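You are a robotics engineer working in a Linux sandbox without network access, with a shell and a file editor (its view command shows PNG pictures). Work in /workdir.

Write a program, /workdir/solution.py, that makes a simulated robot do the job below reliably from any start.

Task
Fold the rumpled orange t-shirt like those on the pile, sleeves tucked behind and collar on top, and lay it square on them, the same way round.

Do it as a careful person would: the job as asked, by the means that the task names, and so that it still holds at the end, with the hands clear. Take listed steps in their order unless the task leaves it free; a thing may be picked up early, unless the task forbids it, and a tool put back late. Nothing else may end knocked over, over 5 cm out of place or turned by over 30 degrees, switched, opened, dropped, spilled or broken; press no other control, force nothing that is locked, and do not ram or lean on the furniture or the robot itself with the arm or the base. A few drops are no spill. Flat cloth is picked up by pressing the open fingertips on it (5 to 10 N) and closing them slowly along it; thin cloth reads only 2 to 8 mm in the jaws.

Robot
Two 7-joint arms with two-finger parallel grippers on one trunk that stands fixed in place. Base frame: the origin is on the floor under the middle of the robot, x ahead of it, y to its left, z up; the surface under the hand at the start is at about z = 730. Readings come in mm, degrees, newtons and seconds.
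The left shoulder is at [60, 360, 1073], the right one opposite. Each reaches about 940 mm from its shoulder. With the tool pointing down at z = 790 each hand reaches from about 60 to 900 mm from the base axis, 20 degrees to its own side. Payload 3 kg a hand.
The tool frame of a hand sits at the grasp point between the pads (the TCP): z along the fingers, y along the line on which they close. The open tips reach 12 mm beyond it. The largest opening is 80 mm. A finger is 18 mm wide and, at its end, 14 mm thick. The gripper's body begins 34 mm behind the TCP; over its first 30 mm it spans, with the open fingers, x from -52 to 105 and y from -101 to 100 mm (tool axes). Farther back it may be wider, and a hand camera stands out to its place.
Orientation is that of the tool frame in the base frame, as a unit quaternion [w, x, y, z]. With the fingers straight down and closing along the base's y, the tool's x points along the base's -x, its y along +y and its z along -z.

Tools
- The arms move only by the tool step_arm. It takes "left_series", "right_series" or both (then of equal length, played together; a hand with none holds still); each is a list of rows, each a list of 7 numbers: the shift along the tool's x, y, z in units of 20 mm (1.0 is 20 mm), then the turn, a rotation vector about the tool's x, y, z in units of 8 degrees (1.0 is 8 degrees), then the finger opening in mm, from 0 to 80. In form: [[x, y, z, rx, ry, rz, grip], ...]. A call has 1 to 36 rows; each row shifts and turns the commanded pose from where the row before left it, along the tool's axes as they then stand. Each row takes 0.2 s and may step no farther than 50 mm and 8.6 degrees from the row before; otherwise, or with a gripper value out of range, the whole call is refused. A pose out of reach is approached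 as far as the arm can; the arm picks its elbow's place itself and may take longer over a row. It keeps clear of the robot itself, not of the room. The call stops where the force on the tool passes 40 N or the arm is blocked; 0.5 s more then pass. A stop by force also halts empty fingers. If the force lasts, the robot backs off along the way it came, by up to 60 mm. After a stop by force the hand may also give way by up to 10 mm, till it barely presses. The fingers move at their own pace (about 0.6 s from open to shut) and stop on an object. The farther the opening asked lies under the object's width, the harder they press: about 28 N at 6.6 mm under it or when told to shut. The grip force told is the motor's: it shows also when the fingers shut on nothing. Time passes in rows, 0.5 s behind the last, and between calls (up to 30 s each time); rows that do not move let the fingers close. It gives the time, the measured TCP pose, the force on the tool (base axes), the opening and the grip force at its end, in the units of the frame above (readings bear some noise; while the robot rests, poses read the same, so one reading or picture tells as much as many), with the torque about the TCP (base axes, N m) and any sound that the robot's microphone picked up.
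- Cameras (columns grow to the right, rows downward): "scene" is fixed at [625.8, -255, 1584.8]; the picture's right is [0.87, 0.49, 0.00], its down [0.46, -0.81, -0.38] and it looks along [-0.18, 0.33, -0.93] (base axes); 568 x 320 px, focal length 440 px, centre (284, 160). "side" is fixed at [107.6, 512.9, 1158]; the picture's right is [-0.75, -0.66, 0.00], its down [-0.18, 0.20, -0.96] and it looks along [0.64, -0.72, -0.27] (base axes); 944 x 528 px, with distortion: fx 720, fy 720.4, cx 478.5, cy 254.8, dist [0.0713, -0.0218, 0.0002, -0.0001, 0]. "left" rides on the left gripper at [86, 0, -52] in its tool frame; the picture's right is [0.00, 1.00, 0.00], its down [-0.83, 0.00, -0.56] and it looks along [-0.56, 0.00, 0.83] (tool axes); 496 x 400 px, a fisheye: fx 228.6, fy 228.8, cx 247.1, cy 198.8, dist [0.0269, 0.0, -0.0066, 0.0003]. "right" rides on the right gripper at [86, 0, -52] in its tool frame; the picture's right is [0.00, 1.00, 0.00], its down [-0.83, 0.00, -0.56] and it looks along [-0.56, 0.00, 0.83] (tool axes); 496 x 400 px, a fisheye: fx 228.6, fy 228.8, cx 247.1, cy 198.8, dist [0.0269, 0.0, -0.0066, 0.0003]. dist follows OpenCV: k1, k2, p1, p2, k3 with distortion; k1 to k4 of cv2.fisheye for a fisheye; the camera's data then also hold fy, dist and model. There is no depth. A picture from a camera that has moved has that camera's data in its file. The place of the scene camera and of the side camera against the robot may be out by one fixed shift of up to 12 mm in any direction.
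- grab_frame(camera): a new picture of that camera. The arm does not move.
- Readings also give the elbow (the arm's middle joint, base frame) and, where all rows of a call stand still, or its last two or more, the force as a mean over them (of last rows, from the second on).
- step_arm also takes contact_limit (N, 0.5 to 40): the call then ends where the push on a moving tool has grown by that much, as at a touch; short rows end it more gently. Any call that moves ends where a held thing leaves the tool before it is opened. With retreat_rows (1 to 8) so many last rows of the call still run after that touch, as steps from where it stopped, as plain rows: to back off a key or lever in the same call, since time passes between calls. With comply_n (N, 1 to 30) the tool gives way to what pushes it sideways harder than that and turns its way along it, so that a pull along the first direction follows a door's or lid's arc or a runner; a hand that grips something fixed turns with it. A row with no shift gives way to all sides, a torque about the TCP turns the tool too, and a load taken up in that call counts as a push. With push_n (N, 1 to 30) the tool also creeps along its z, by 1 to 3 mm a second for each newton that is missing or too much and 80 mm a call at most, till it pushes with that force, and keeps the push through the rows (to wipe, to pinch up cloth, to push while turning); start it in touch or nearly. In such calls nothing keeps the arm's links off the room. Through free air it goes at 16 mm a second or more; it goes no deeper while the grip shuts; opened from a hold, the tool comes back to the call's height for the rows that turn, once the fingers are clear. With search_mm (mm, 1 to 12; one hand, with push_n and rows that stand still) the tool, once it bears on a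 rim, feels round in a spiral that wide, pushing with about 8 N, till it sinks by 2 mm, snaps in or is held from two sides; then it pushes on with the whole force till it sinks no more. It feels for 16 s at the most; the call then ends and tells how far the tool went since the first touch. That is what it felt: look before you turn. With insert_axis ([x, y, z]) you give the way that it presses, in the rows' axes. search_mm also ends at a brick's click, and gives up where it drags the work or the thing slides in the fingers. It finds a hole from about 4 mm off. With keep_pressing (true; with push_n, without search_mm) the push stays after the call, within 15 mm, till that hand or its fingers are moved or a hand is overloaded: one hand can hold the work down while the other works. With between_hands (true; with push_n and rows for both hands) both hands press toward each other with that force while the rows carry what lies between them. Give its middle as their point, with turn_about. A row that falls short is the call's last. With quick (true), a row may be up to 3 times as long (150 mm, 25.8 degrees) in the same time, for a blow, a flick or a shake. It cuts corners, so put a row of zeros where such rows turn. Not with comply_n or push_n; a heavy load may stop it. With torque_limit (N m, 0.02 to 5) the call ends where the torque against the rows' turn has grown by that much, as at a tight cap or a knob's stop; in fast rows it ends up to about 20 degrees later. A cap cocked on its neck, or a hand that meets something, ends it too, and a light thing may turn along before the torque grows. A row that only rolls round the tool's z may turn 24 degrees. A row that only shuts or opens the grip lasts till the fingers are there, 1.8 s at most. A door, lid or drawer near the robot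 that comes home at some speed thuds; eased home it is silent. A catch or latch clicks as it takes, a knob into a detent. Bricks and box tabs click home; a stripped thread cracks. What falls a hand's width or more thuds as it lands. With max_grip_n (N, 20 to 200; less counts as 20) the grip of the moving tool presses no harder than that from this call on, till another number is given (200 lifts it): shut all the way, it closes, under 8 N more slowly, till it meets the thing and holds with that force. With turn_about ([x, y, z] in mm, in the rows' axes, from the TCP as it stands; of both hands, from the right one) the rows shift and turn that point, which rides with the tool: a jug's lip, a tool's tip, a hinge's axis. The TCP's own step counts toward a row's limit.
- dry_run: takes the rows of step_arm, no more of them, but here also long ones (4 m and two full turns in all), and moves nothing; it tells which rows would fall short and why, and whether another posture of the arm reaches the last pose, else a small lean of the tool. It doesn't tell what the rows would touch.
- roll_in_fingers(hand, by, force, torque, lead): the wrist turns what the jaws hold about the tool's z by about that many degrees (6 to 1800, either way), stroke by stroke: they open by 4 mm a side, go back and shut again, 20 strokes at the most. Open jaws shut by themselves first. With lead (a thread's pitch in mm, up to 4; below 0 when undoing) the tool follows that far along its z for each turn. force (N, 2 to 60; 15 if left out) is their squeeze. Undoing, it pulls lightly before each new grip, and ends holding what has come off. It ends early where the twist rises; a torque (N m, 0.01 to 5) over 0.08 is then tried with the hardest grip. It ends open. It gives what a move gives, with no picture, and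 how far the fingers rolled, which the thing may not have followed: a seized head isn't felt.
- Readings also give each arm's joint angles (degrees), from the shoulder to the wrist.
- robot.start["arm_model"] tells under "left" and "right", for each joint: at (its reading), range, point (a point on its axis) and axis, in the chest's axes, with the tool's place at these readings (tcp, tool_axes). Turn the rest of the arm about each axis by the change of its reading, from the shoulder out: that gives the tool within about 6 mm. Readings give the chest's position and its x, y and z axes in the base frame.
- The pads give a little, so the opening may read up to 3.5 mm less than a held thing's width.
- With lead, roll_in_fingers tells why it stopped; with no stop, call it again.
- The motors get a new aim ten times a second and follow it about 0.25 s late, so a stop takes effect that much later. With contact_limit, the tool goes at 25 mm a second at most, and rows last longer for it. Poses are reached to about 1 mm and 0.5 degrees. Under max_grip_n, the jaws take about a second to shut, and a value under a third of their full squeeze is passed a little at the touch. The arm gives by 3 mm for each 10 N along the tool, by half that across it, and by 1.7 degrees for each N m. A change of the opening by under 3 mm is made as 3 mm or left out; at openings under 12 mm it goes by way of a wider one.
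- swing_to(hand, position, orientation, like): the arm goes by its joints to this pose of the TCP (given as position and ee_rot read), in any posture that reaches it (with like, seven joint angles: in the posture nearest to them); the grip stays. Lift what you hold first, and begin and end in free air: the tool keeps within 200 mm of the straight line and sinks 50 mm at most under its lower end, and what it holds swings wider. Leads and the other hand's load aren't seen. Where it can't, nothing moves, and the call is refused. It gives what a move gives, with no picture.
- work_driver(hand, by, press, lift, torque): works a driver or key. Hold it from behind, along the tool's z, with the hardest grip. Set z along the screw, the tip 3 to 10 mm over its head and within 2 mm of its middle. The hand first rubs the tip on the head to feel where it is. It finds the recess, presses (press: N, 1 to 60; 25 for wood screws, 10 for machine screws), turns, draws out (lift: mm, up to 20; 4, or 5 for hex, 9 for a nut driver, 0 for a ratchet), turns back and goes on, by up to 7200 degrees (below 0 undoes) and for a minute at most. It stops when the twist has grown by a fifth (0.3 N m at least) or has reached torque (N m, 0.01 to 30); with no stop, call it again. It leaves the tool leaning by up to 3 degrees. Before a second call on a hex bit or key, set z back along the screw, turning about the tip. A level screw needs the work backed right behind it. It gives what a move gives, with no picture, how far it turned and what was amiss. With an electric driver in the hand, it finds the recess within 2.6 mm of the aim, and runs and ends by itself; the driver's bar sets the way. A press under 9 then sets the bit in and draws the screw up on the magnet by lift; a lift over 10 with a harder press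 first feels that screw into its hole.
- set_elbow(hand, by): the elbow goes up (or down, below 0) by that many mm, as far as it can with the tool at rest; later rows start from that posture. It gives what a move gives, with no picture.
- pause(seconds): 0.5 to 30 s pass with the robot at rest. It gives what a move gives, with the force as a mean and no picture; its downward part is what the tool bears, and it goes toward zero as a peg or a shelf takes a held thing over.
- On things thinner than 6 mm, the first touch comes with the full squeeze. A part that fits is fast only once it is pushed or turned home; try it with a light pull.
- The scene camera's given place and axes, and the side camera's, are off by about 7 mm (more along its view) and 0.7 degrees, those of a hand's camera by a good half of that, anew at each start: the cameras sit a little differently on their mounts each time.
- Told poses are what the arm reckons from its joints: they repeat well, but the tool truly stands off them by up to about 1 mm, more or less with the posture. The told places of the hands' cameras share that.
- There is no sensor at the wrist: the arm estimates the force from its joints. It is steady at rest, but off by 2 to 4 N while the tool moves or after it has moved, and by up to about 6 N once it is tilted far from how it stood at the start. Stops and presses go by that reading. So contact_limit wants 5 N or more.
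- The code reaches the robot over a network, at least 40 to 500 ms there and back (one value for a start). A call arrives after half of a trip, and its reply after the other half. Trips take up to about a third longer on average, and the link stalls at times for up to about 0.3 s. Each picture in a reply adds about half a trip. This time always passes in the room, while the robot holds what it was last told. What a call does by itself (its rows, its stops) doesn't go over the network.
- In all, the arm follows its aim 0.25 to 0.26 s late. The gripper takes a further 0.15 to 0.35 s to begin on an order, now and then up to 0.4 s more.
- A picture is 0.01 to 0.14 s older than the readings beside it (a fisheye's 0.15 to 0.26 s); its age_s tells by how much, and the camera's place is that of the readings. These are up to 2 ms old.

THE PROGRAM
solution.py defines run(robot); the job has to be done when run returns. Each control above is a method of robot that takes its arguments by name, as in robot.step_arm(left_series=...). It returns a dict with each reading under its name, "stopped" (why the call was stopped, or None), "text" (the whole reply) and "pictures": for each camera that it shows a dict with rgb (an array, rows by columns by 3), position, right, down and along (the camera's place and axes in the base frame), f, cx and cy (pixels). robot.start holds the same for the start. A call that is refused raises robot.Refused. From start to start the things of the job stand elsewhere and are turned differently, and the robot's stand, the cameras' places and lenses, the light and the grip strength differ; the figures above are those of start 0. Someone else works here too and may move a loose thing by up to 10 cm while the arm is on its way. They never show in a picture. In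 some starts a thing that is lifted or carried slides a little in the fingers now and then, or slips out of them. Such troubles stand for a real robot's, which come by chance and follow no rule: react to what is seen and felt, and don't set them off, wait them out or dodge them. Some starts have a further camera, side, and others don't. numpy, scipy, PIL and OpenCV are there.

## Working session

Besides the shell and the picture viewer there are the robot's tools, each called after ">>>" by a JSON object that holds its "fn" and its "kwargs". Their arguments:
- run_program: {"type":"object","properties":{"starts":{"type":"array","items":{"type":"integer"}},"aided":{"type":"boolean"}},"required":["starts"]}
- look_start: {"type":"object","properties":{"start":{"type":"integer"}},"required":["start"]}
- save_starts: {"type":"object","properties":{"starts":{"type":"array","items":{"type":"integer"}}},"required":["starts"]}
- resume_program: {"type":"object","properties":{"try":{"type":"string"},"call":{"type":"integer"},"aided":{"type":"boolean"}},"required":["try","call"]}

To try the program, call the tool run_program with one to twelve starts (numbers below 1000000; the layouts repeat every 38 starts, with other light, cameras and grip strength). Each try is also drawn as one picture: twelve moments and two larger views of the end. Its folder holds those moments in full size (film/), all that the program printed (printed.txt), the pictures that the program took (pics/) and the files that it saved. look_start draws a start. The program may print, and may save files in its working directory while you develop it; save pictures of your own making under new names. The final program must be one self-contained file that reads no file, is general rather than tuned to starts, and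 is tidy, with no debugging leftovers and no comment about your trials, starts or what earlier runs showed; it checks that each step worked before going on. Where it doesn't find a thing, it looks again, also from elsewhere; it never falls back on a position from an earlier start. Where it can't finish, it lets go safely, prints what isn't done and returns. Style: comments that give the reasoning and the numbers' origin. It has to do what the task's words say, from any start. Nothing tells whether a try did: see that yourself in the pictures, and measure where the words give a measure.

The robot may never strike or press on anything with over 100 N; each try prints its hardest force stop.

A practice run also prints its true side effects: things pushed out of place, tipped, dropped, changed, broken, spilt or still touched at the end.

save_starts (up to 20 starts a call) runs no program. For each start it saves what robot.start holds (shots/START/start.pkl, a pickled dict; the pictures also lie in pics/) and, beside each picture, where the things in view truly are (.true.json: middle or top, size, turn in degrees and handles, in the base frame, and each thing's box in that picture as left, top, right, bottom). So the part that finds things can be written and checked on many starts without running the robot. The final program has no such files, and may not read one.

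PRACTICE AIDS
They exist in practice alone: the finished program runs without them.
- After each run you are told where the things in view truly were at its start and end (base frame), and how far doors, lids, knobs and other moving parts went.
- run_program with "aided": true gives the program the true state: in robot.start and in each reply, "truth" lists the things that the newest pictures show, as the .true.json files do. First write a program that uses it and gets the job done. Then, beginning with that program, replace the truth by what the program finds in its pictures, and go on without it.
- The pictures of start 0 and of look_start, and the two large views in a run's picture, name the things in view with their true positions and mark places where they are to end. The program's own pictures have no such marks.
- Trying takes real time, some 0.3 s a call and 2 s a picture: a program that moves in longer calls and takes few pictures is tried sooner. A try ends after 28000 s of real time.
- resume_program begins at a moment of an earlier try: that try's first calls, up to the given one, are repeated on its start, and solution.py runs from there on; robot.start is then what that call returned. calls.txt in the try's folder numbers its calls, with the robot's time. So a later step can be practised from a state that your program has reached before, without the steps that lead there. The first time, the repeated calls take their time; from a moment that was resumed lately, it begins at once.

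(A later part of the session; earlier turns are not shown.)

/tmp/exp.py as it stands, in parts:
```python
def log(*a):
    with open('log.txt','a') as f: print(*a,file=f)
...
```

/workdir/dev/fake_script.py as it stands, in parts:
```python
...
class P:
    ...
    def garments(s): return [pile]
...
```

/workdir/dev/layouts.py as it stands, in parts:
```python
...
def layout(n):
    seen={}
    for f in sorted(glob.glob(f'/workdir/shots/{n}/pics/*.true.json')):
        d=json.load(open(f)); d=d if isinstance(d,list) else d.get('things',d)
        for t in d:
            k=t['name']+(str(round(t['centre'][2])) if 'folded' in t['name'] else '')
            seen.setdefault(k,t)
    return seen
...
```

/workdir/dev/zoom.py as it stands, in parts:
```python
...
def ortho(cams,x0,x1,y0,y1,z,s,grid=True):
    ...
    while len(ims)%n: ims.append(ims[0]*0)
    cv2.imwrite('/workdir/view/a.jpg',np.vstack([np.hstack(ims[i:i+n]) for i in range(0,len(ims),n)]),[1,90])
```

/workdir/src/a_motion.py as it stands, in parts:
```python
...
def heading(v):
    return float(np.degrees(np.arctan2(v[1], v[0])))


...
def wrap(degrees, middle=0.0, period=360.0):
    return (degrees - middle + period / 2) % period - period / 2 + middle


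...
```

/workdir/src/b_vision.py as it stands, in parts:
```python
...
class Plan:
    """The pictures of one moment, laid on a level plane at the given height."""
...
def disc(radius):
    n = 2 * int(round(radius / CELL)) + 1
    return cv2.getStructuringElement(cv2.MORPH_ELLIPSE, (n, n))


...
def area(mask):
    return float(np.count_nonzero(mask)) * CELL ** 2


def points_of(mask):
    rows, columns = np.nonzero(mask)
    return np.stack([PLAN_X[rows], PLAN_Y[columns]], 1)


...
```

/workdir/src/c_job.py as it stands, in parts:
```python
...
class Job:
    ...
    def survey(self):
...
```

```bash
cd /workdir && python3 - <<'E'
import pickle,pprint
s=pickle.load(open('shots/0/start.pkl','rb'))
for h in ('left','right'):
    m=s['arm_model'][h]
    print(h); pprint.pprint(m,width=170,compact=True)
E
python3 - <<'E'
import re
for l in open('/workdir/runs/009_start0/log.txt').read().split('\n')[1:]:
    if '::' not in l: continue
    a,b=l.split('::')
    b=re.sub(r'hand would fall short: ','',b); b=re.sub(r' \(1 is at the shoulder\)','',b); b=re.sub(r'; another posture[^)]*\)?','',b); b=b.replace('the arm would meet the other arm','ARM').replace('short by ','').replace(' degrees','').replace(' at its end','')
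    b=re.sub(r' and [\d.]+','',b)
    if a.split()[0]!='330' and a.split()[3]=='left' or a.split()[0]=='510': print(a,b[:130])
E
```

```text
left
{'at': [11.86, 2.26, 5.05, 117.65, -0.23, 60.11, 17.09],
 'axis': [[0.0, 0.0, -1.0], [0.2056, 0.9786, 0.0], [-0.0387, 0.0081, -0.9992], [0.2908, 0.9568, -0.0035], [-0.8289, 0.2538, 0.4985], [0.2928, 0.9562, 0.0],
          [0.0002, -0.0001, 1.0]],
 'point': [[60.0, 360.0, 0.0], [60.0, 360.0, 0.0], [72.2, 357.4, 315.8], [151.1, 333.4, 312.5], [508.8, 224.3, 192.6], [508.8, 224.3, 192.6], [592.9, 198.5, 85.6]],
 'range': [[-164.0, 164.0], [-99.0, 99.0], [-164.0, 164.0], [6.0, 174.0], [-164.0, 164.0], [-33.0, 179.0], [-209.0, 119.0]],
 'slides': [False, False, False, False, False, False, False],
 'tcp': [592.9, 198.5, -14.4],
 'tool_axes': [[-1.0, -0.0011, 0.0002], [-0.0011, 1.0, 0.0001], [-0.0002, 0.0001, -1.0]]}
right
{'at': [7.57, -10.02, 6.14, 139.77, 1.4, 50.29, 12.8],
 'axis': [[0.0, 0.0, 1.0], [-0.1318, 0.9913, 0.0], [-0.1725, -0.0229, 0.9847], [-0.2355, 0.9717, -0.0186], [0.7494, 0.1693, -0.6401], [-0.2203, 0.9754, 0.0002],
          [-0.0015, -0.0002, -1.0]],
 'point': [[60.0, -360.0, 0.0], [60.0, -360.0, 0.0], [5.5, -367.2, 311.2], [84.4, -347.9, 325.5], [423.2, -269.2, 143.0], [423.2, -269.2, 143.0], [508.9, -249.9, 35.9]],
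 'range': [[-164.0, 164.0], [-99.0, 99.0], [-164.0, 164.0], [6.0, 174.0], [-164.0, 164.0], [-33.0, 179.0], [-209.0, 119.0]],
 'slides': [False, False, False, False, False, False, False],
 'tcp': [508.8, -249.9, -64.1],
 'tool_axes': [[-1.0, 0.0013, 0.0015], [0.0013, 1.0, -0.0002], [-0.0015, -0.0002, -1.0]]}
420 -20 far left 0 0 0   left row 3 (row 3: ARM; 32.0 mm right row 3 (row 3: ARM; 32.0 mm
420 -20 far left 0 0 15   left row 3 (row 3: ARM; 32.0 mm right row 3 (row 3: ARM; 32.0 mm
420 -20 far left 0 15 15   left row 3 (row 3: ARM; 32.0 mm right row 3 (row 3: ARM; 32.0 mm
420 -20 far left 0 20 25   left row 3 (row 3: ARM; 32.0 mm right row 3 (row 3: ARM; 32.0 mm
420 -20 far left -180.0 0 0   left row 3 (row 3: ARM; 32.0 mm right row 3 (row 3: ARM; 32.0 mm
420 -20 far left -180.0 0 15   left row 3 (row 3: ARM; 32.0 mm right row 3 (row 3: ARM; 32.0 mm
420 -20 far left -180.0 15 15   left row 3 (row 3: ARM; 32.0 mm right row 3 (row 3: ARM; 32.0 mm
420 -20 far left -180.0 20 25   left row 3 (row 3: ARM; 32.0 mm right row 3 (row 3: ARM; 32.0 mm
420 230 far left 0 0 0   left row 3, 4 (row 3: ARM; 31.0 mm right row 3, 4 (row 3: ARM; 21.0 mm
420 230 far left 0 0 15   left row 3, 4 (row 3: ARM; 31.0 mm right row 3, 4 (row 3: ARM; 21.0 mm
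420 230 far left 0 15 15   left row 3, 4 (row 3: ARM; 31.0 mm right row 3, 4 (row 3: ARM; 21.0 mm
420 230 far left 0 20 25   left row 3, 4 (row 3: ARM; 31.0 mm right row 3, 4 (row 3: ARM; 21.0 mm
420 230 far left -180.0 0 0   left row 3 (row 3: ARM; 22.0 mm right row 3 (row 3: ARM; 22.0 mm
420 230 far left -180.0 0 15   left row 3 (row 3: ARM; 22.0 mm right row 3 (row 3: ARM; 22.0 mm
420 230 far left -180.0 15 15   left row 3 (row 3: ARM; 22.0 mm right row 3 (row 3: ARM; 22.0 mm
420 230 far left -180.0 20 25   left row 3 (row 3: ARM; 22.0 mm right row 3 (row 3: ARM; 22.0 mm
510 110 far left 0 0 0   left row 3 (row 3: ARM; 72.0 mm right row 3 (row 3: ARM; 73.0 mm
510 110 far left 0 0 15   left row 3 (row 3: ARM; 72.0 mm right row 3 (row 3: ARM; 73.0 mm
510 110 far left 0 15 15   left row 3 (row 3: ARM; 72.0 mm right row 3 (row 3: ARM; 73.0 mm
510 110 far left 0 20 25   left row 3 (row 3: ARM; 72.0 mm right row 3 (row 3: ARM; 73.0 mm
510 110 far left -180.0 0 0   left row 3 (row 3: ARM; 63.0 mm right row 3 (row 3: ARM; 63.0 mm
510 110 far left -180.0 0 15   left row 3 (row 3: ARM; 63.0 mm right row 3 (row 3: ARM; 63.0 mm
510 110 far left -180.0 15 15   left row 3 (row 3: ARM; 63.0 mm right row 3 (row 3: ARM; 63.0 mm
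510 110 far left -180.0 20 25   left row 3 (row 3: ARM; 63.0 mm right row 3 (row 3: ARM; 63.0 mm
510 110 far right 0 0 0   left row 3 (row 3: ARM; 69.0 mm right row 3, 6, 7, 8, 9 (row 3: ARM; 53.0 mm; no clear posture reaches the last pose from her
510 110 far right 0 0 15   left row 5 (row 5: ARM; 3.0 mm right row 3, 4, 5, 6, 7, 8, 9 (row 3: ARM; 9.0 mm; no clear posture reaches the last pose from
510 110 far right 0 15 15   left row 3 (row 3: ARM; 22.0 mm right row 7, 8, 9 (row 7: ARM; 57.0 mm; no clear posture reaches the last pose from here)
510 110 far right 0 20 25   right row 7, 8, 9 (row 7: ARM; 4.0 mm; no clear posture reaches the last pose from here)
510 110 far right 180.0 0 0   left row 3 (row 3: ARM; 53.0 mm right row 3, 6, 7, 8, 9 (row 3: ARM; 58.0 mm; no clear posture reaches the last pose from her
510 110 far right 180.0 0 15   right row 3, 4, 5, 6, 7, 8, 9 (row 3: ARM; 8.0 mm; no clear posture reaches the last pose from here)
510 110 far right 180.0 15 15   left row 3 (row 3: ARM; 30.0 mm right row 7, 8, 9 (row 7: ARM; 57.0 mm; no clear posture reaches the last pose from here)
510 110 far right 180.0 20 25   right row 7, 8, 9 (row 7: ARM; 4.0 mm; no clear posture reaches the last pose from here)
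510 0 far left 0 0 0   left row 3, 4 (row 3: ARM; 58.0 mm right row 3, 4 (row 3: ARM; 19.0 mm
510 0 far left 0 0 15   left row 3, 4 (row 3: ARM; 58.0 mm right row 3, 4 (row 3: ARM; 19.0 mm
510 0 far left 0 15 15   left row 3, 4 (row 3: ARM; 58.0 mm right row 3, 4 (row 3: ARM; 19.0 mm
510 0 far left 0 20 25   left row 3, 4 (row 3: ARM; 58.0 mm right row 3, 4 (row 3: ARM; 19.0 mm
510 0 far left -180.0 0 0   left row 3, 4 (row 3: ARM; 59.0 mm right row 3, 4 (row 3: ARM; 19.0 mm
510 0 far left -180.0 0 15   left row 3, 4 (row 3: ARM; 59.0 mm right row 3, 4 (row 3: ARM; 19.0 mm
510 0 far left -180.0 15 15   left row 3, 4 (row 3: ARM; 59.0 mm right row 3, 4 (row 3: ARM; 19.0 mm
510 0 far left -180.0 20 25   left row 3, 4 (row 3: ARM; 59.0 mm right row 3, 4 (row 3: ARM; 19.0 mm
510 0 far right 0 0 0   left row 3 (row 3: ARM; 73.0 mm right row 3, 7, 8, 9 (row 3: ARM; 73.0 mm
510 0 far right 0 0 15   left row 3 (row 3: ARM; 30.0 mm right row 3, 7, 8, 9 (row 3: ARM; 12.0 mm
510 0 far right 0 15 15   left row 3 (row 3: ARM; 22.0 mm right row 7, 8, 9 (row 7: ARM; 56.0 mm
510 0 far right 0 20 25   right row 8, 9 (row 8: ARM; 71.0 mm
510 0 far right 180.0 0 0   left row 3 (row 3: ARM; 73.0 mm right row 3, 7, 8, 9 (row 3: ARM; 73.0 mm
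510 0 far right 180.0 0 15   left row 3 (row 3: ARM; 31.0 mm right row 3, 7, 8, 9 (row 3: ARM; 12.0 mm
510 0 far right 180.0 15 15   left row 3 (row 3: ARM; 22.0 mm right row 7, 8, 9 (row 7: ARM; 56.0 mm
510 0 far right 180.0 20 25   right row 8, 9 (row 8: ARM; 73.0 mm
```

```bash
cd /workdir && python3 - <<'E'
import sys; sys.path.insert(0,'/workdir/dev')
from layouts import layout
import numpy as np
way=lambda d:np.array([np.cos(np.radians(d)),np.sin(np.radians(d))])
NEAR=dict(zip([0,1,2,3,4,5,6,7,8,9,10,11,13,14,15,16,17,18,19,20,21,22,23,24,25,26,27,28,29,30,31,32,33,34,35,36,37],[340,432,456,280,324,380,186,386,296,342,190,488,360,240,336,384,190,240,404,386,450,390,284,290,246,240,294,190,238,388,342,390,406,400,336,382,346]))
for n in range(38):
    L=layout(n); p=[t for k,t in L.items() if 'folded' in k]
    if not p: print(n,'none'); continue
    t=max(p,key=lambda t:t['centre'][2])
    b=[t for k,t in L.items() if 'basket' in k]
    c=np.array(t['centre'][:2]); a=way(t['yaw']+90); bb=way(t['yaw']+180)
    cs=np.array([c+i*122*a+j*107*bb for i in(-1,1) for j in(-1,1)]); k=cs[np.argmax(cs[:,1])]
    near=round((NEAR.get(n,0)-35)/50)*50+35
    print(n,near,'pile',np.round(c).astype(int),round((t['yaw']+90+180)%360-180),'leftcorner',k.round().astype(int),'heap',np.round(L['orange t-shirt']['centre'][:2]).astype(int),'basket',np.round(b[0]['centre'][:2]).astype(int) if b else '', 'Rfold',int(np.linalg.norm(c-110*a-[60,-360])))
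E
```

```text
0 335 pile [ 686 -355] 1 leftcorner [ 806 -246] heap [641 -54] basket  Rfold 516
1 435 pile [ 703 -377] 31 leftcorner [ 752 -222] heap [646  -4] basket  Rfold 553
2 435 pile [ 668 -204] -28 leftcorner [611 -52] heap [684 121] basket  Rfold 551
3 285 pile [ 583 -421] 18 leftcorner [ 666 -282] heap [551 -83] basket [845 360] Rfold 429
4 335 pile [ 672 -410] -18 leftcorner [ 589 -271] heap [ 594 -147] basket  Rfold 507
5 385 pile [ 625 -501] 5 leftcorner [ 737 -384] heap [ 621 -206] basket  Rfold 479
6 185 pile [ 484 -540] 10 leftcorner [ 586 -413] heap [ 441 -205] basket  Rfold 373
7 385 pile [ 614 -321] -31 leftcorner [ 565 -166] heap [606 -45] basket  Rfold 469
8 285 pile [ 668 -239] -2 leftcorner [ 550 -128] heap [582  54] basket [845 510] Rfold 513
9 335 pile [ 682 -355] -5 leftcorner [ 570 -238] heap [545  66] basket  Rfold 512
10 185 pile [ 381 -311] -3 leftcorner [ 265 -198] heap [430  43] basket [745 560] Rfold 218
11 485 pile [ 801 -301] -28 leftcorner [ 744 -149] heap [741  81] basket  Rfold 653
12 none
13 335 pile [ 650 -586] 16 leftcorner [ 738 -450] heap [ 615 -205] basket  Rfold 547
14 235 pile [ 490 -420] -8 leftcorner [ 384 -297] heap [ 551 -117] basket [795 410] Rfold 324
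15 335 pile [ 576 -468] 14 leftcorner [ 668 -335] heap [598 -35] basket  Rfold 430
16 385 pile [ 568 -424] 1 leftcorner [ 688 -315] heap [ 721 -154] basket  Rfold 403
17 185 pile [ 405 -424] 21 leftcorner [ 481 -280] heap [437 -80] basket [745 460] Rfold 263
18 235 pile [ 482 -465] -22 leftcorner [ 409 -320] heap [ 537 -193] basket  Rfold 326
19 385 pile [ 733 -364] 12 leftcorner [ 830 -234] heap [670 -47] basket  Rfold 566
20 385 pile [ 638 -348] -3 leftcorner [ 522 -235] heap [610  20] basket  Rfold 468
21 435 pile [ 760 -403] 16 leftcorner [ 848 -267] heap [683  47] basket  Rfold 598
22 385 pile [ 746 -331] -27 leftcorner [ 686 -180] heap [662  72] basket  Rfold 593
23 285 pile [ 588 -497] -19 leftcorner [ 507 -356] heap [ 496 -123] basket  Rfold 435
24 285 pile [ 668 -465] -16 leftcorner [ 580 -329] heap [583 -81] basket  Rfold 507
25 235 pile [ 459 -276] -28 leftcorner [ 402 -124] heap [467  -2] basket  Rfold 330
26 235 pile [ 479 -245] 10 leftcorner [ 581 -118] heap [557  51] basket  Rfold 325
27 285 pile [ 626 -390] -18 leftcorner [ 543 -251] heap [557  17] basket [845 460] Rfold 461
28 185 pile [ 391 -209] -12 leftcorner [294 -79] heap [441  58] basket  Rfold 283
29 235 pile [ 580 -500] -11 leftcorner [ 481 -372] heap [447 -43] basket [795 410] Rfold 428
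30 385 pile [ 763 -345] -2 leftcorner [ 645 -234] heap [625  17] basket  Rfold 593
31 335 pile [ 631 -445] -7 leftcorner [ 523 -324] heap [586  31] basket  Rfold 467
32 385 pile [ 718 -432] -27 leftcorner [ 658 -281] heap [ 623 -114] basket  Rfold 560
33 385 pile [ 749 -349] -29 leftcorner [ 694 -196] heap [648 -56] basket  Rfold 596
34 385 pile [ 592 -444] 19 leftcorner [ 673 -303] heap [625  -2] basket  Rfold 444
35 335 pile [ 680 -269] -20 leftcorner [ 602 -127] heap [571  76] basket  Rfold 532
36 385 pile [ 692 -453] 24 leftcorner [ 760 -306] heap [653  13] basket  Rfold 549
37 335 pile [ 647 -403] 8 leftcorner [ 753 -280] heap [596 -75] basket  Rfold 481
```

```bash
cd /workdir && grep -v 'pic s' runs/008_start0/log.txt | grep -v '^ ' | tail -12 | cut -c1-420; for n in 6 16 26 28; do grep -v '^ ' runs/008_start$n/log.txt | tail -5 | head -3 | cut -c1-420; done; tail -5 runs/008_start0/calls.txt | cut -c1-300
```

```text
#70 [826s t=154.7] step 1  | l [455,83,755] F[0,-1,-2] w39.6 | r [612,-233,756] F[2,0,-1] w40.3 
#71 [833s t=157.5] step 9  | l [505,203,1130] F[0,-1,0] w79.5 | r [503,-197,1130] F[1,0,1] w79.9 
#72 pic left top_z=763 own_corners=[[620,-243,732],[420,-230,736],[549,158,738],[459,85,756]] lies_open=0.5 neck=[494,215,732]
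strip score 322 angle 119.1 [ 676. -220.] up False
widths [[-81.0, 101.0], [-69.0, 97.0], [-79.0, 91.0], [-105.0, 93.0], [-127.0, 103.0]]
#74 [837s t=161.3] step 6  | r [434,-426,1110] F[2,1,0] w79.9 
#75 [841s t=165.4] step 16  | l [508,-223,752] F[-1,-2,1] w43.6 
#76 [844s t=166.7] step 2  | l [507,-224,746] F[-1,-1,2] w43.6 
#77 [855s t=168.8] step 4 {'push_n': 7.0} | l [508,-225,745] F[-1,-1,0] w4.0 stopped in row 2 (left hand): the held thing left the tool; the commanded pose is now the measured one stopped in row 2 (left hand): the held thing left the tool; the commanded pose is now the measured one
Traceback (most recent call last):
<run_path>.Trouble: a move fell short: stopped in row 2 (left hand): the held thing left the tool; the commanded pose is now the measured one

pinched {'left': 6.1}
#28 [530s t=68.5] step 21  | l [539,-75,784] F[1,0,0] w3.8 | r [340,-290,802] F[1,-1,-1] w5.2  right hand out of reach, approached as far as the arm can: row 2 (row 2: joint 4 at its end (1 is at the shoulder); short by 7.0 mm and 0.0 degrees)
Traceback (most recent call last):
#39 pic left top_z=767 own_corners=[[708,-307,732],[379,-297,735],[571,52,744],[774,77,736]] lies_open=0.76 neck=[525,144,732]
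laid score 379 angle -83.9 [522. 159.] up False
Traceback (most recent call last):
#63 [860s t=131.7] step 1  | l [335,292,758] F[-2,2,0] w39.6 | r [335,-95,758] F[0,-1,0] w39.8 
#64 [866s t=134.3] step 9  | l [348,294,876] F[0,-1,0] w79.6 | r [351,-93,888] F[0,-1,0] w79.8  left hand out of reach, approached as far as the arm can: row 3 (row 3: joint 1, 7 at its end (1 is at the shoulder); short by 12.0 mm and 1.0 degrees)
Traceback (most recent call last):
#63 [778s t=126.5] step 1  | l [335,322,758] F[0,0,1] w40.3 | r [336,-63,758] F[0,1,1] w40.3 
#64 [782s t=128.4] step 9  | l [335,322,794] F[-1,-1,0] w40.3 | r [335,-62,803] F[1,2,0] w40.3  left hand out of reach, approached as far as the arm can: row 1 (row 1: the arm would meet the robot's body; short by 8.0 mm and 0.0 degrees)
Traceback (most recent call last):
73 158.5 s grab_frame
74 161.3 s step_arm
75 165.4 s step_arm
76 166.7 s step_arm
77 168.8 s step_arm
```

```bash
cd /workdir && cat > dev/t5.py <<'E'
import sys,re,ast,glob,os
sys.path.insert(0,'/workdir/dev')
from zoom import *
for d in sorted(glob.glob(f'/workdir/runs/{sys.argv[1]}_start*/')):
    L=open(d+'log.txt').read().split('\n')
    idx=[i for i,l in enumerate(L) if l.startswith('tail')]
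    fs=sorted(glob.glob(d+'d*tail.pkl'))
    for i,f in zip(idx,fs):
        l=[l for l in L[:i] if 'own_corners' in l][-1]
        m=re.search(r'own_corners=(\[\[.*?\]\])',l); P=np.array(ast.literal_eval(m[1]),float)
        nums=list(map(float,re.findall(r'-?\d+\.?\d*',L[i]))); tip=np.array(nums[:2])
        plan=Plan(pickle.load(open(f,'rb')),735.)
        m=min(plan.garments(),key=lambda m:np.linalg.norm(points_of(m)-tip,axis=1).min()); r=np.linalg.norm(points_of(m)-tip,axis=1)
        dd=np.linalg.norm(P[:,:2]-tip,axis=1)
        print(d.split('start')[1],'reach',nums[-1],'corner',np.argmin(dd),int(dd.min()),'z',P[np.argmin(dd),2],'angles',[int(np.sum((r>a)&(r<=b))*4/(np.pi*(b*b-a*a))*360) for a,b in((4,14),(14,28),(28,45),(45,70))])
E
python3 dev/t5.py 008
```

```text
0/ reach 408.0 corner 1 27 z 732.0 angles [104, 88, 90, 100]
1/ reach 365.0 corner 2 14 z 731.0 angles [145, 125, 94, 81]
1/ reach 407.0 corner 1 12 z 734.0 angles [140, 114, 103, 94]
10/ reach 379.0 corner 1 39 z 732.0 angles [157, 144, 132, 103]
10/ reach 411.0 corner 1 7 z 732.0 angles [119, 107, 101, 94]
11/ reach 370.0 corner 1 30 z 732.0 angles [134, 123, 114, 141]
11/ reach 376.0 corner 1 8 z 732.0 angles [134, 121, 118, 87]
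11/ reach 361.0 corner 1 5 z 737.0 angles [119, 113, 104, 96]
13/ reach 393.0 corner 1 34 z 732.0 angles [165, 155, 148, 132]
13/ reach 410.0 corner 1 11 z 732.0 angles [129, 113, 103, 96]
16/ reach 372.0 corner 1 15 z 733.0 angles [145, 111, 110, 104]
16/ reach 410.0 corner 1 1 z 736.0 angles [122, 108, 103, 97]
2/ reach 411.0 corner 1 11 z 733.0 angles [132, 106, 89, 91]
26/ reach 356.0 corner 1 56 z 731.0 angles [168, 147, 122, 97]
26/ reach 399.0 corner 1 6 z 735.0 angles [132, 113, 102, 97]
28/ reach 378.0 corner 1 48 z 732.0 angles [165, 140, 115, 95]
28/ reach 415.0 corner 1 6 z 734.0 angles [132, 112, 105, 98]
3/ reach 367.0 corner 1 30 z 732.0 angles [170, 164, 131, 140]
3/ reach 403.0 corner 1 1 z 733.0 angles [122, 102, 96, 90]
6/ reach 399.0 corner 1 10 z 732.0 angles [137, 119, 108, 86]
7/ reach 370.0 corner 2 14 z 731.0 angles [124, 116, 108, 99]
7/ reach 403.0 corner 1 12 z 735.0 angles [122, 109, 103, 96]
```

```bash
cd /workdir && cat > dev/t6.py <<'E'
import sys,glob
sys.path.insert(0,'/workdir/dev')
from zoom import *
from layouts import layout
ims=[]
for d in sorted(glob.glob('/workdir/runs/008_start*/')):
    n=int(d.split('start')[1][:-1]); L=layout(n); t=max((t for k,t in L.items() if 'folded' in k),key=lambda t:t['centre'][2]); c=t['centre']
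    for f in glob.glob(d+'d*survey.pkl')+glob.glob(d+'d*pile.pkl'):
        im=ortho(pickle.load(open(f,'rb')),c[0]-180,c[0]+180,c[1]-180,c[1]+180,771.,0.85,False)[:305,:305]
        a=way(t['yaw']+90); b=way(t['yaw']+180)
        cs=np.array([i*122*a+j*107.5*b for i,j in((1,1),(1,-1),(-1,-1),(-1,1))])
        cv2.polylines(im,[np.round((180-cs[:,::-1])*0.85).astype(np.int32)],True,(255,0,0),1); cv2.putText(im,f'{n} {f[-10:-4]}',(4,14),0,.5,(0,120,0),2); ims.append(im)
while len(ims)%5: ims.append(ims[0]*0)
cv2.imwrite('/workdir/view/a.jpg',np.vstack([np.hstack(ims[i:i+5]) for i in range(0,len(ims),5)]),[1,90])
E
python3 dev/t6.py
```

```text
(no output)
```

View /workdir/view/a.jpg

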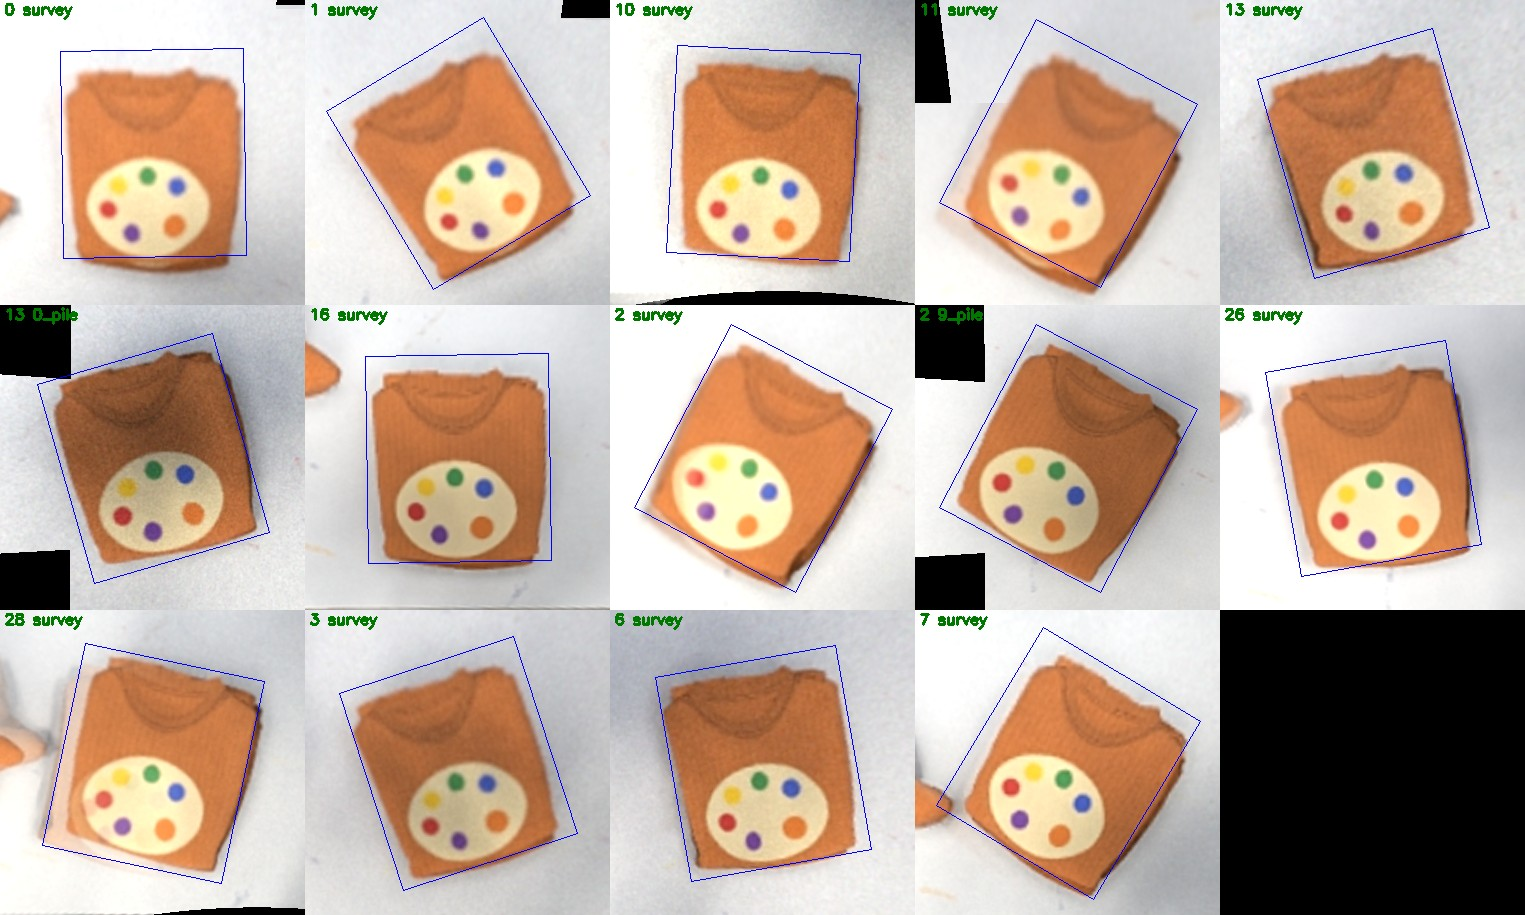

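```bash
cd /workdir && cat > dev/t7.py <<'E'
import sys,glob
sys.path.insert(0,'/workdir/dev')
from zoom import *
from layouts import layout
def prints(plan):
    out=[]
    ground=cv2.morphologyEx(plan.cream.astype(np.uint8),cv2.MORPH_CLOSE,disc(8))
    for c in cv2.findContours(ground,cv2.RETR_EXTERNAL,cv2.CHAIN_APPROX_NONE)[0]:
        if cv2.contourArea(c)*4<5000: continue
        m=cv2.fillConvexPoly(np.zeros_like(ground),cv2.convexHull(c),1)>0
        p=points_of(m); mid=p.mean(0); w,v=np.linalg.eigh(np.cov(p.T))
        green=points_of(m&(plan.red<-0.15)&(plan.yellow>0.05))
        blue=points_of(m&(plan.red<-0.05)&(plan.yellow<-0.2))
        g=green.mean(0)-mid if len(green) else np.zeros(2)
        out.append((mid,wrap(heading(v[:,0]),heading(g),180),4*np.sqrt(w),heading(g),len(green),len(blue),area(m)))
    return out
for d in sorted(glob.glob('/workdir/runs/008_start*/')):
    n=int(d.split('start')[1][:-1]); L=layout(n); t=max((t for k,t in L.items() if 'folded' in k),key=lambda t:t['centre'][2]); c=np.array(t['centre'][:2])
    for f in glob.glob(d+'d*survey.pkl')+glob.glob(d+'d*pile.pkl'):
      for z in (float(sys.argv[1]),):
        cams=pickle.load(open(f,'rb'))[-1:]
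        a=way(t['yaw']+90); b=way(t['yaw']+180)
        for mid,ang,ax,ga,ng,nb,ar in prints(Plan(cams,z)):
            off=(c-cams[0]['position'][:2])/(cams[0]['position'][2]-z)
            print(n,f[-10:-4],'du,dv',round((mid-c)@a),round((mid-c)@b),'view',round(off@a,2),round(off@b,2),'ang',round(wrap(ang-t['yaw']-90),1),'green',round(wrap(ga-t['yaw']-90),1),ax.round(),ng,nb,ar)
E
python3 dev/t7.py 760
```

```text
0 survey du,dv -59 6 view 0.56 -0.06 ang -4.0 green 1.0 [109. 135.] 64 38 11564.0
1 survey du,dv -58 0 view 0.45 -0.38 ang -6.8 green 2.4 [108. 134.] 70 46 11320.0
10 survey du,dv -67 2 view -0.03 0.03 ang -2.5 green -0.3 [111. 140.] 67 49 12120.0
11 survey du,dv -56 1 view 0.66 0.41 ang -0.2 green -2.9 [107. 133.] 62 29 11232.0
13 survey du,dv -55 -1 view 0.33 -0.61 ang -6.6 green 3.8 [111. 136.] 72 51 11876.0
13 0_pile du,dv -53 8 view 0.09 0.23 ang -2.7 green -1.7 [114. 147.] 92 81 13096.0
16 survey du,dv -57 1 view 0.32 -0.19 ang -4.1 green 1.7 [109. 137.] 76 60 11700.0
2 survey du,dv -54 17 view 0.35 0.46 ang -1.1 green -3.0 [111. 140.] 72 45 12224.0
2 9_pile du,dv -61 10 view -0.08 0.22 ang -2.2 green -2.1 [113. 146.] 82 72 12968.0
26 survey du,dv -63 6 view 0.18 0.13 ang -2.5 green -2.4 [112. 143.] 80 58 12560.0
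28 survey du,dv -53 3 view -0.06 0.23 ang -1.4 green -1.1 [109. 138.] 71 62 11796.0
3 survey du,dv -55 5 view 0.29 -0.28 ang -4.2 green 2.9 [108. 135.] 70 50 11452.0
6 survey du,dv -58 2 view 0.09 -0.43 ang -4.8 green 2.2 [111. 139.] 73 62 12020.0
7 survey du,dv -54 -2 view 0.34 0.23 ang -2.7 green -1.0 [110. 139.] 84 65 11964.0
```

```bash
cd /workdir && tail -24 runs/008_start2/log.txt | cut -c1-200 | grep -v scene; python3 - <<'E'
import json
d=json.load(open('/workdir/shots/0/pics/000_scene.true.json')); print(d)
E
```

```text
#75 [931s t=161.7] step 17  | l [595,-35,751] F[2,-1,2] w43.8 
#76 [935s t=163.0] step 2  | l [596,-36,750] F[-1,2,7] w43.6 
#77 [946s t=165.5] step 4 {'push_n': 7.0} | l [595,-37,744] F[0,2,9] w3.2 
pinched {'left': 3.2}
#78 [970s t=170.6] step 21  | l [554,371,763] F[2,-1,2] w3.2 
#79 pic side top_z=790 own_corners=[[543,279,760],[541,345,764],[632,308,744],[571,249,749]] lies_open=0.23 neck=[582,397,732]
#81 [984s t=173.3] step 1  | l [556,370,768] F[1,1,1] w40.2 
#82 [992s t=177.9] step 15  | l [599,443,1080] F[1,1,-1] w80.0 | r [598,41,1080] F[2,1,0] w80.0 
#83 pic left top_z=790 own_corners=[[545,273,758],[542,345,766],[633,308,745],[571,248,749]] lies_open=0.23 neck=[582,397,732]
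bundle [[9.0, -95.0], [230.0, 96.0]]
#85 [997s t=182.2] step 7  | l [450,560,1110] F[2,-1,1] w80.0 | r [658,-232,1061] F[0,1,-1] w80.0 
pile [ 662. -205.] 211 229 -29.4
#87 [1007s t=187.6] step 15  | r [576,207,759] F[-1,2,2] w66.0 
#88 [1016s t=188.9] step 2  | r [577,206,754] F[-1,2,8] w66.0 
#89 [1045s t=192.5] step 4 {'push_n': 7.0} | r [577,205,755] F[1,1,7] w8.0 
pinched {'right': 8.0}
#90 [1087s t=200.0] step 33  | r [800,-282,1017] F[0,0,0] w7.6 
#91 pic side top_z=1029 own_corners=[[757,-234,789],[759,-296,809],[837,-252,869],[795,-276,973]] lies_open=09 neck=[825,-279,779]
#93 [1118s t=204.9] step 15  | r [566,-152,800] F[2,1,2] w7.4 
#94 pic side top_z=832 own_corners=[[743,-222,773],[699,-250,773],[706,-194,806],[595,-164,781]] lies_open=0.22 neck=[759,-243,788]
#96 [1133s t=207.6] step 1  | r [567,-152,799] F[1,2,0] w49.6 
#97 [1140s t=210.1] step 8  | r [663,-234,1060] F[0,1,0] w79.6 
#98 pic right top_z=831 own_corners=[[743,-222,773],[699,-250,773],[708,-194,806],[597,-164,784]] lies_open=0.23 neck=[760,-244,786]
{'time_s': 0.0, 'things': [{'name': 'orange t-shirt', 'centre': [641.0, -54.0, 756.0], 'corners': [[758.0, -28.0, 733.0], [639.0, 95.0, 738.0], [515.0, -78.0, 735.0], [638.0, -188.0, 760.0]], 'top_z': 810.0, 'own_corners': [[585.0, -73.0, 736.0], [614.0, -28.0, 732.0], [649.0, -88.0, 731.0], [650.0, 91.0, 737.0]], 'lies_open': 0.2, 'neck': [684.0, -19.0, 732.0], 'box': [276, 176, 401, 306]}, {'name': 'folded orange t-shirt', 'centre': [686.0, -355.0, 761.0], 'size': [215.0, 244.0, 21.0], 'yaw': -89.0, 'tilt': 0, 'foot_top_z': [751.0, 771.0]}, {'name': 'folded orange t-shirt', 'centre': [684.0, -363.0, 740.0], 'size': [215.0, 244.0, 21.0], 'yaw': -92.0, 'tilt': 0, 'foot_top_z': [728.0, 752.0]}]}
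```

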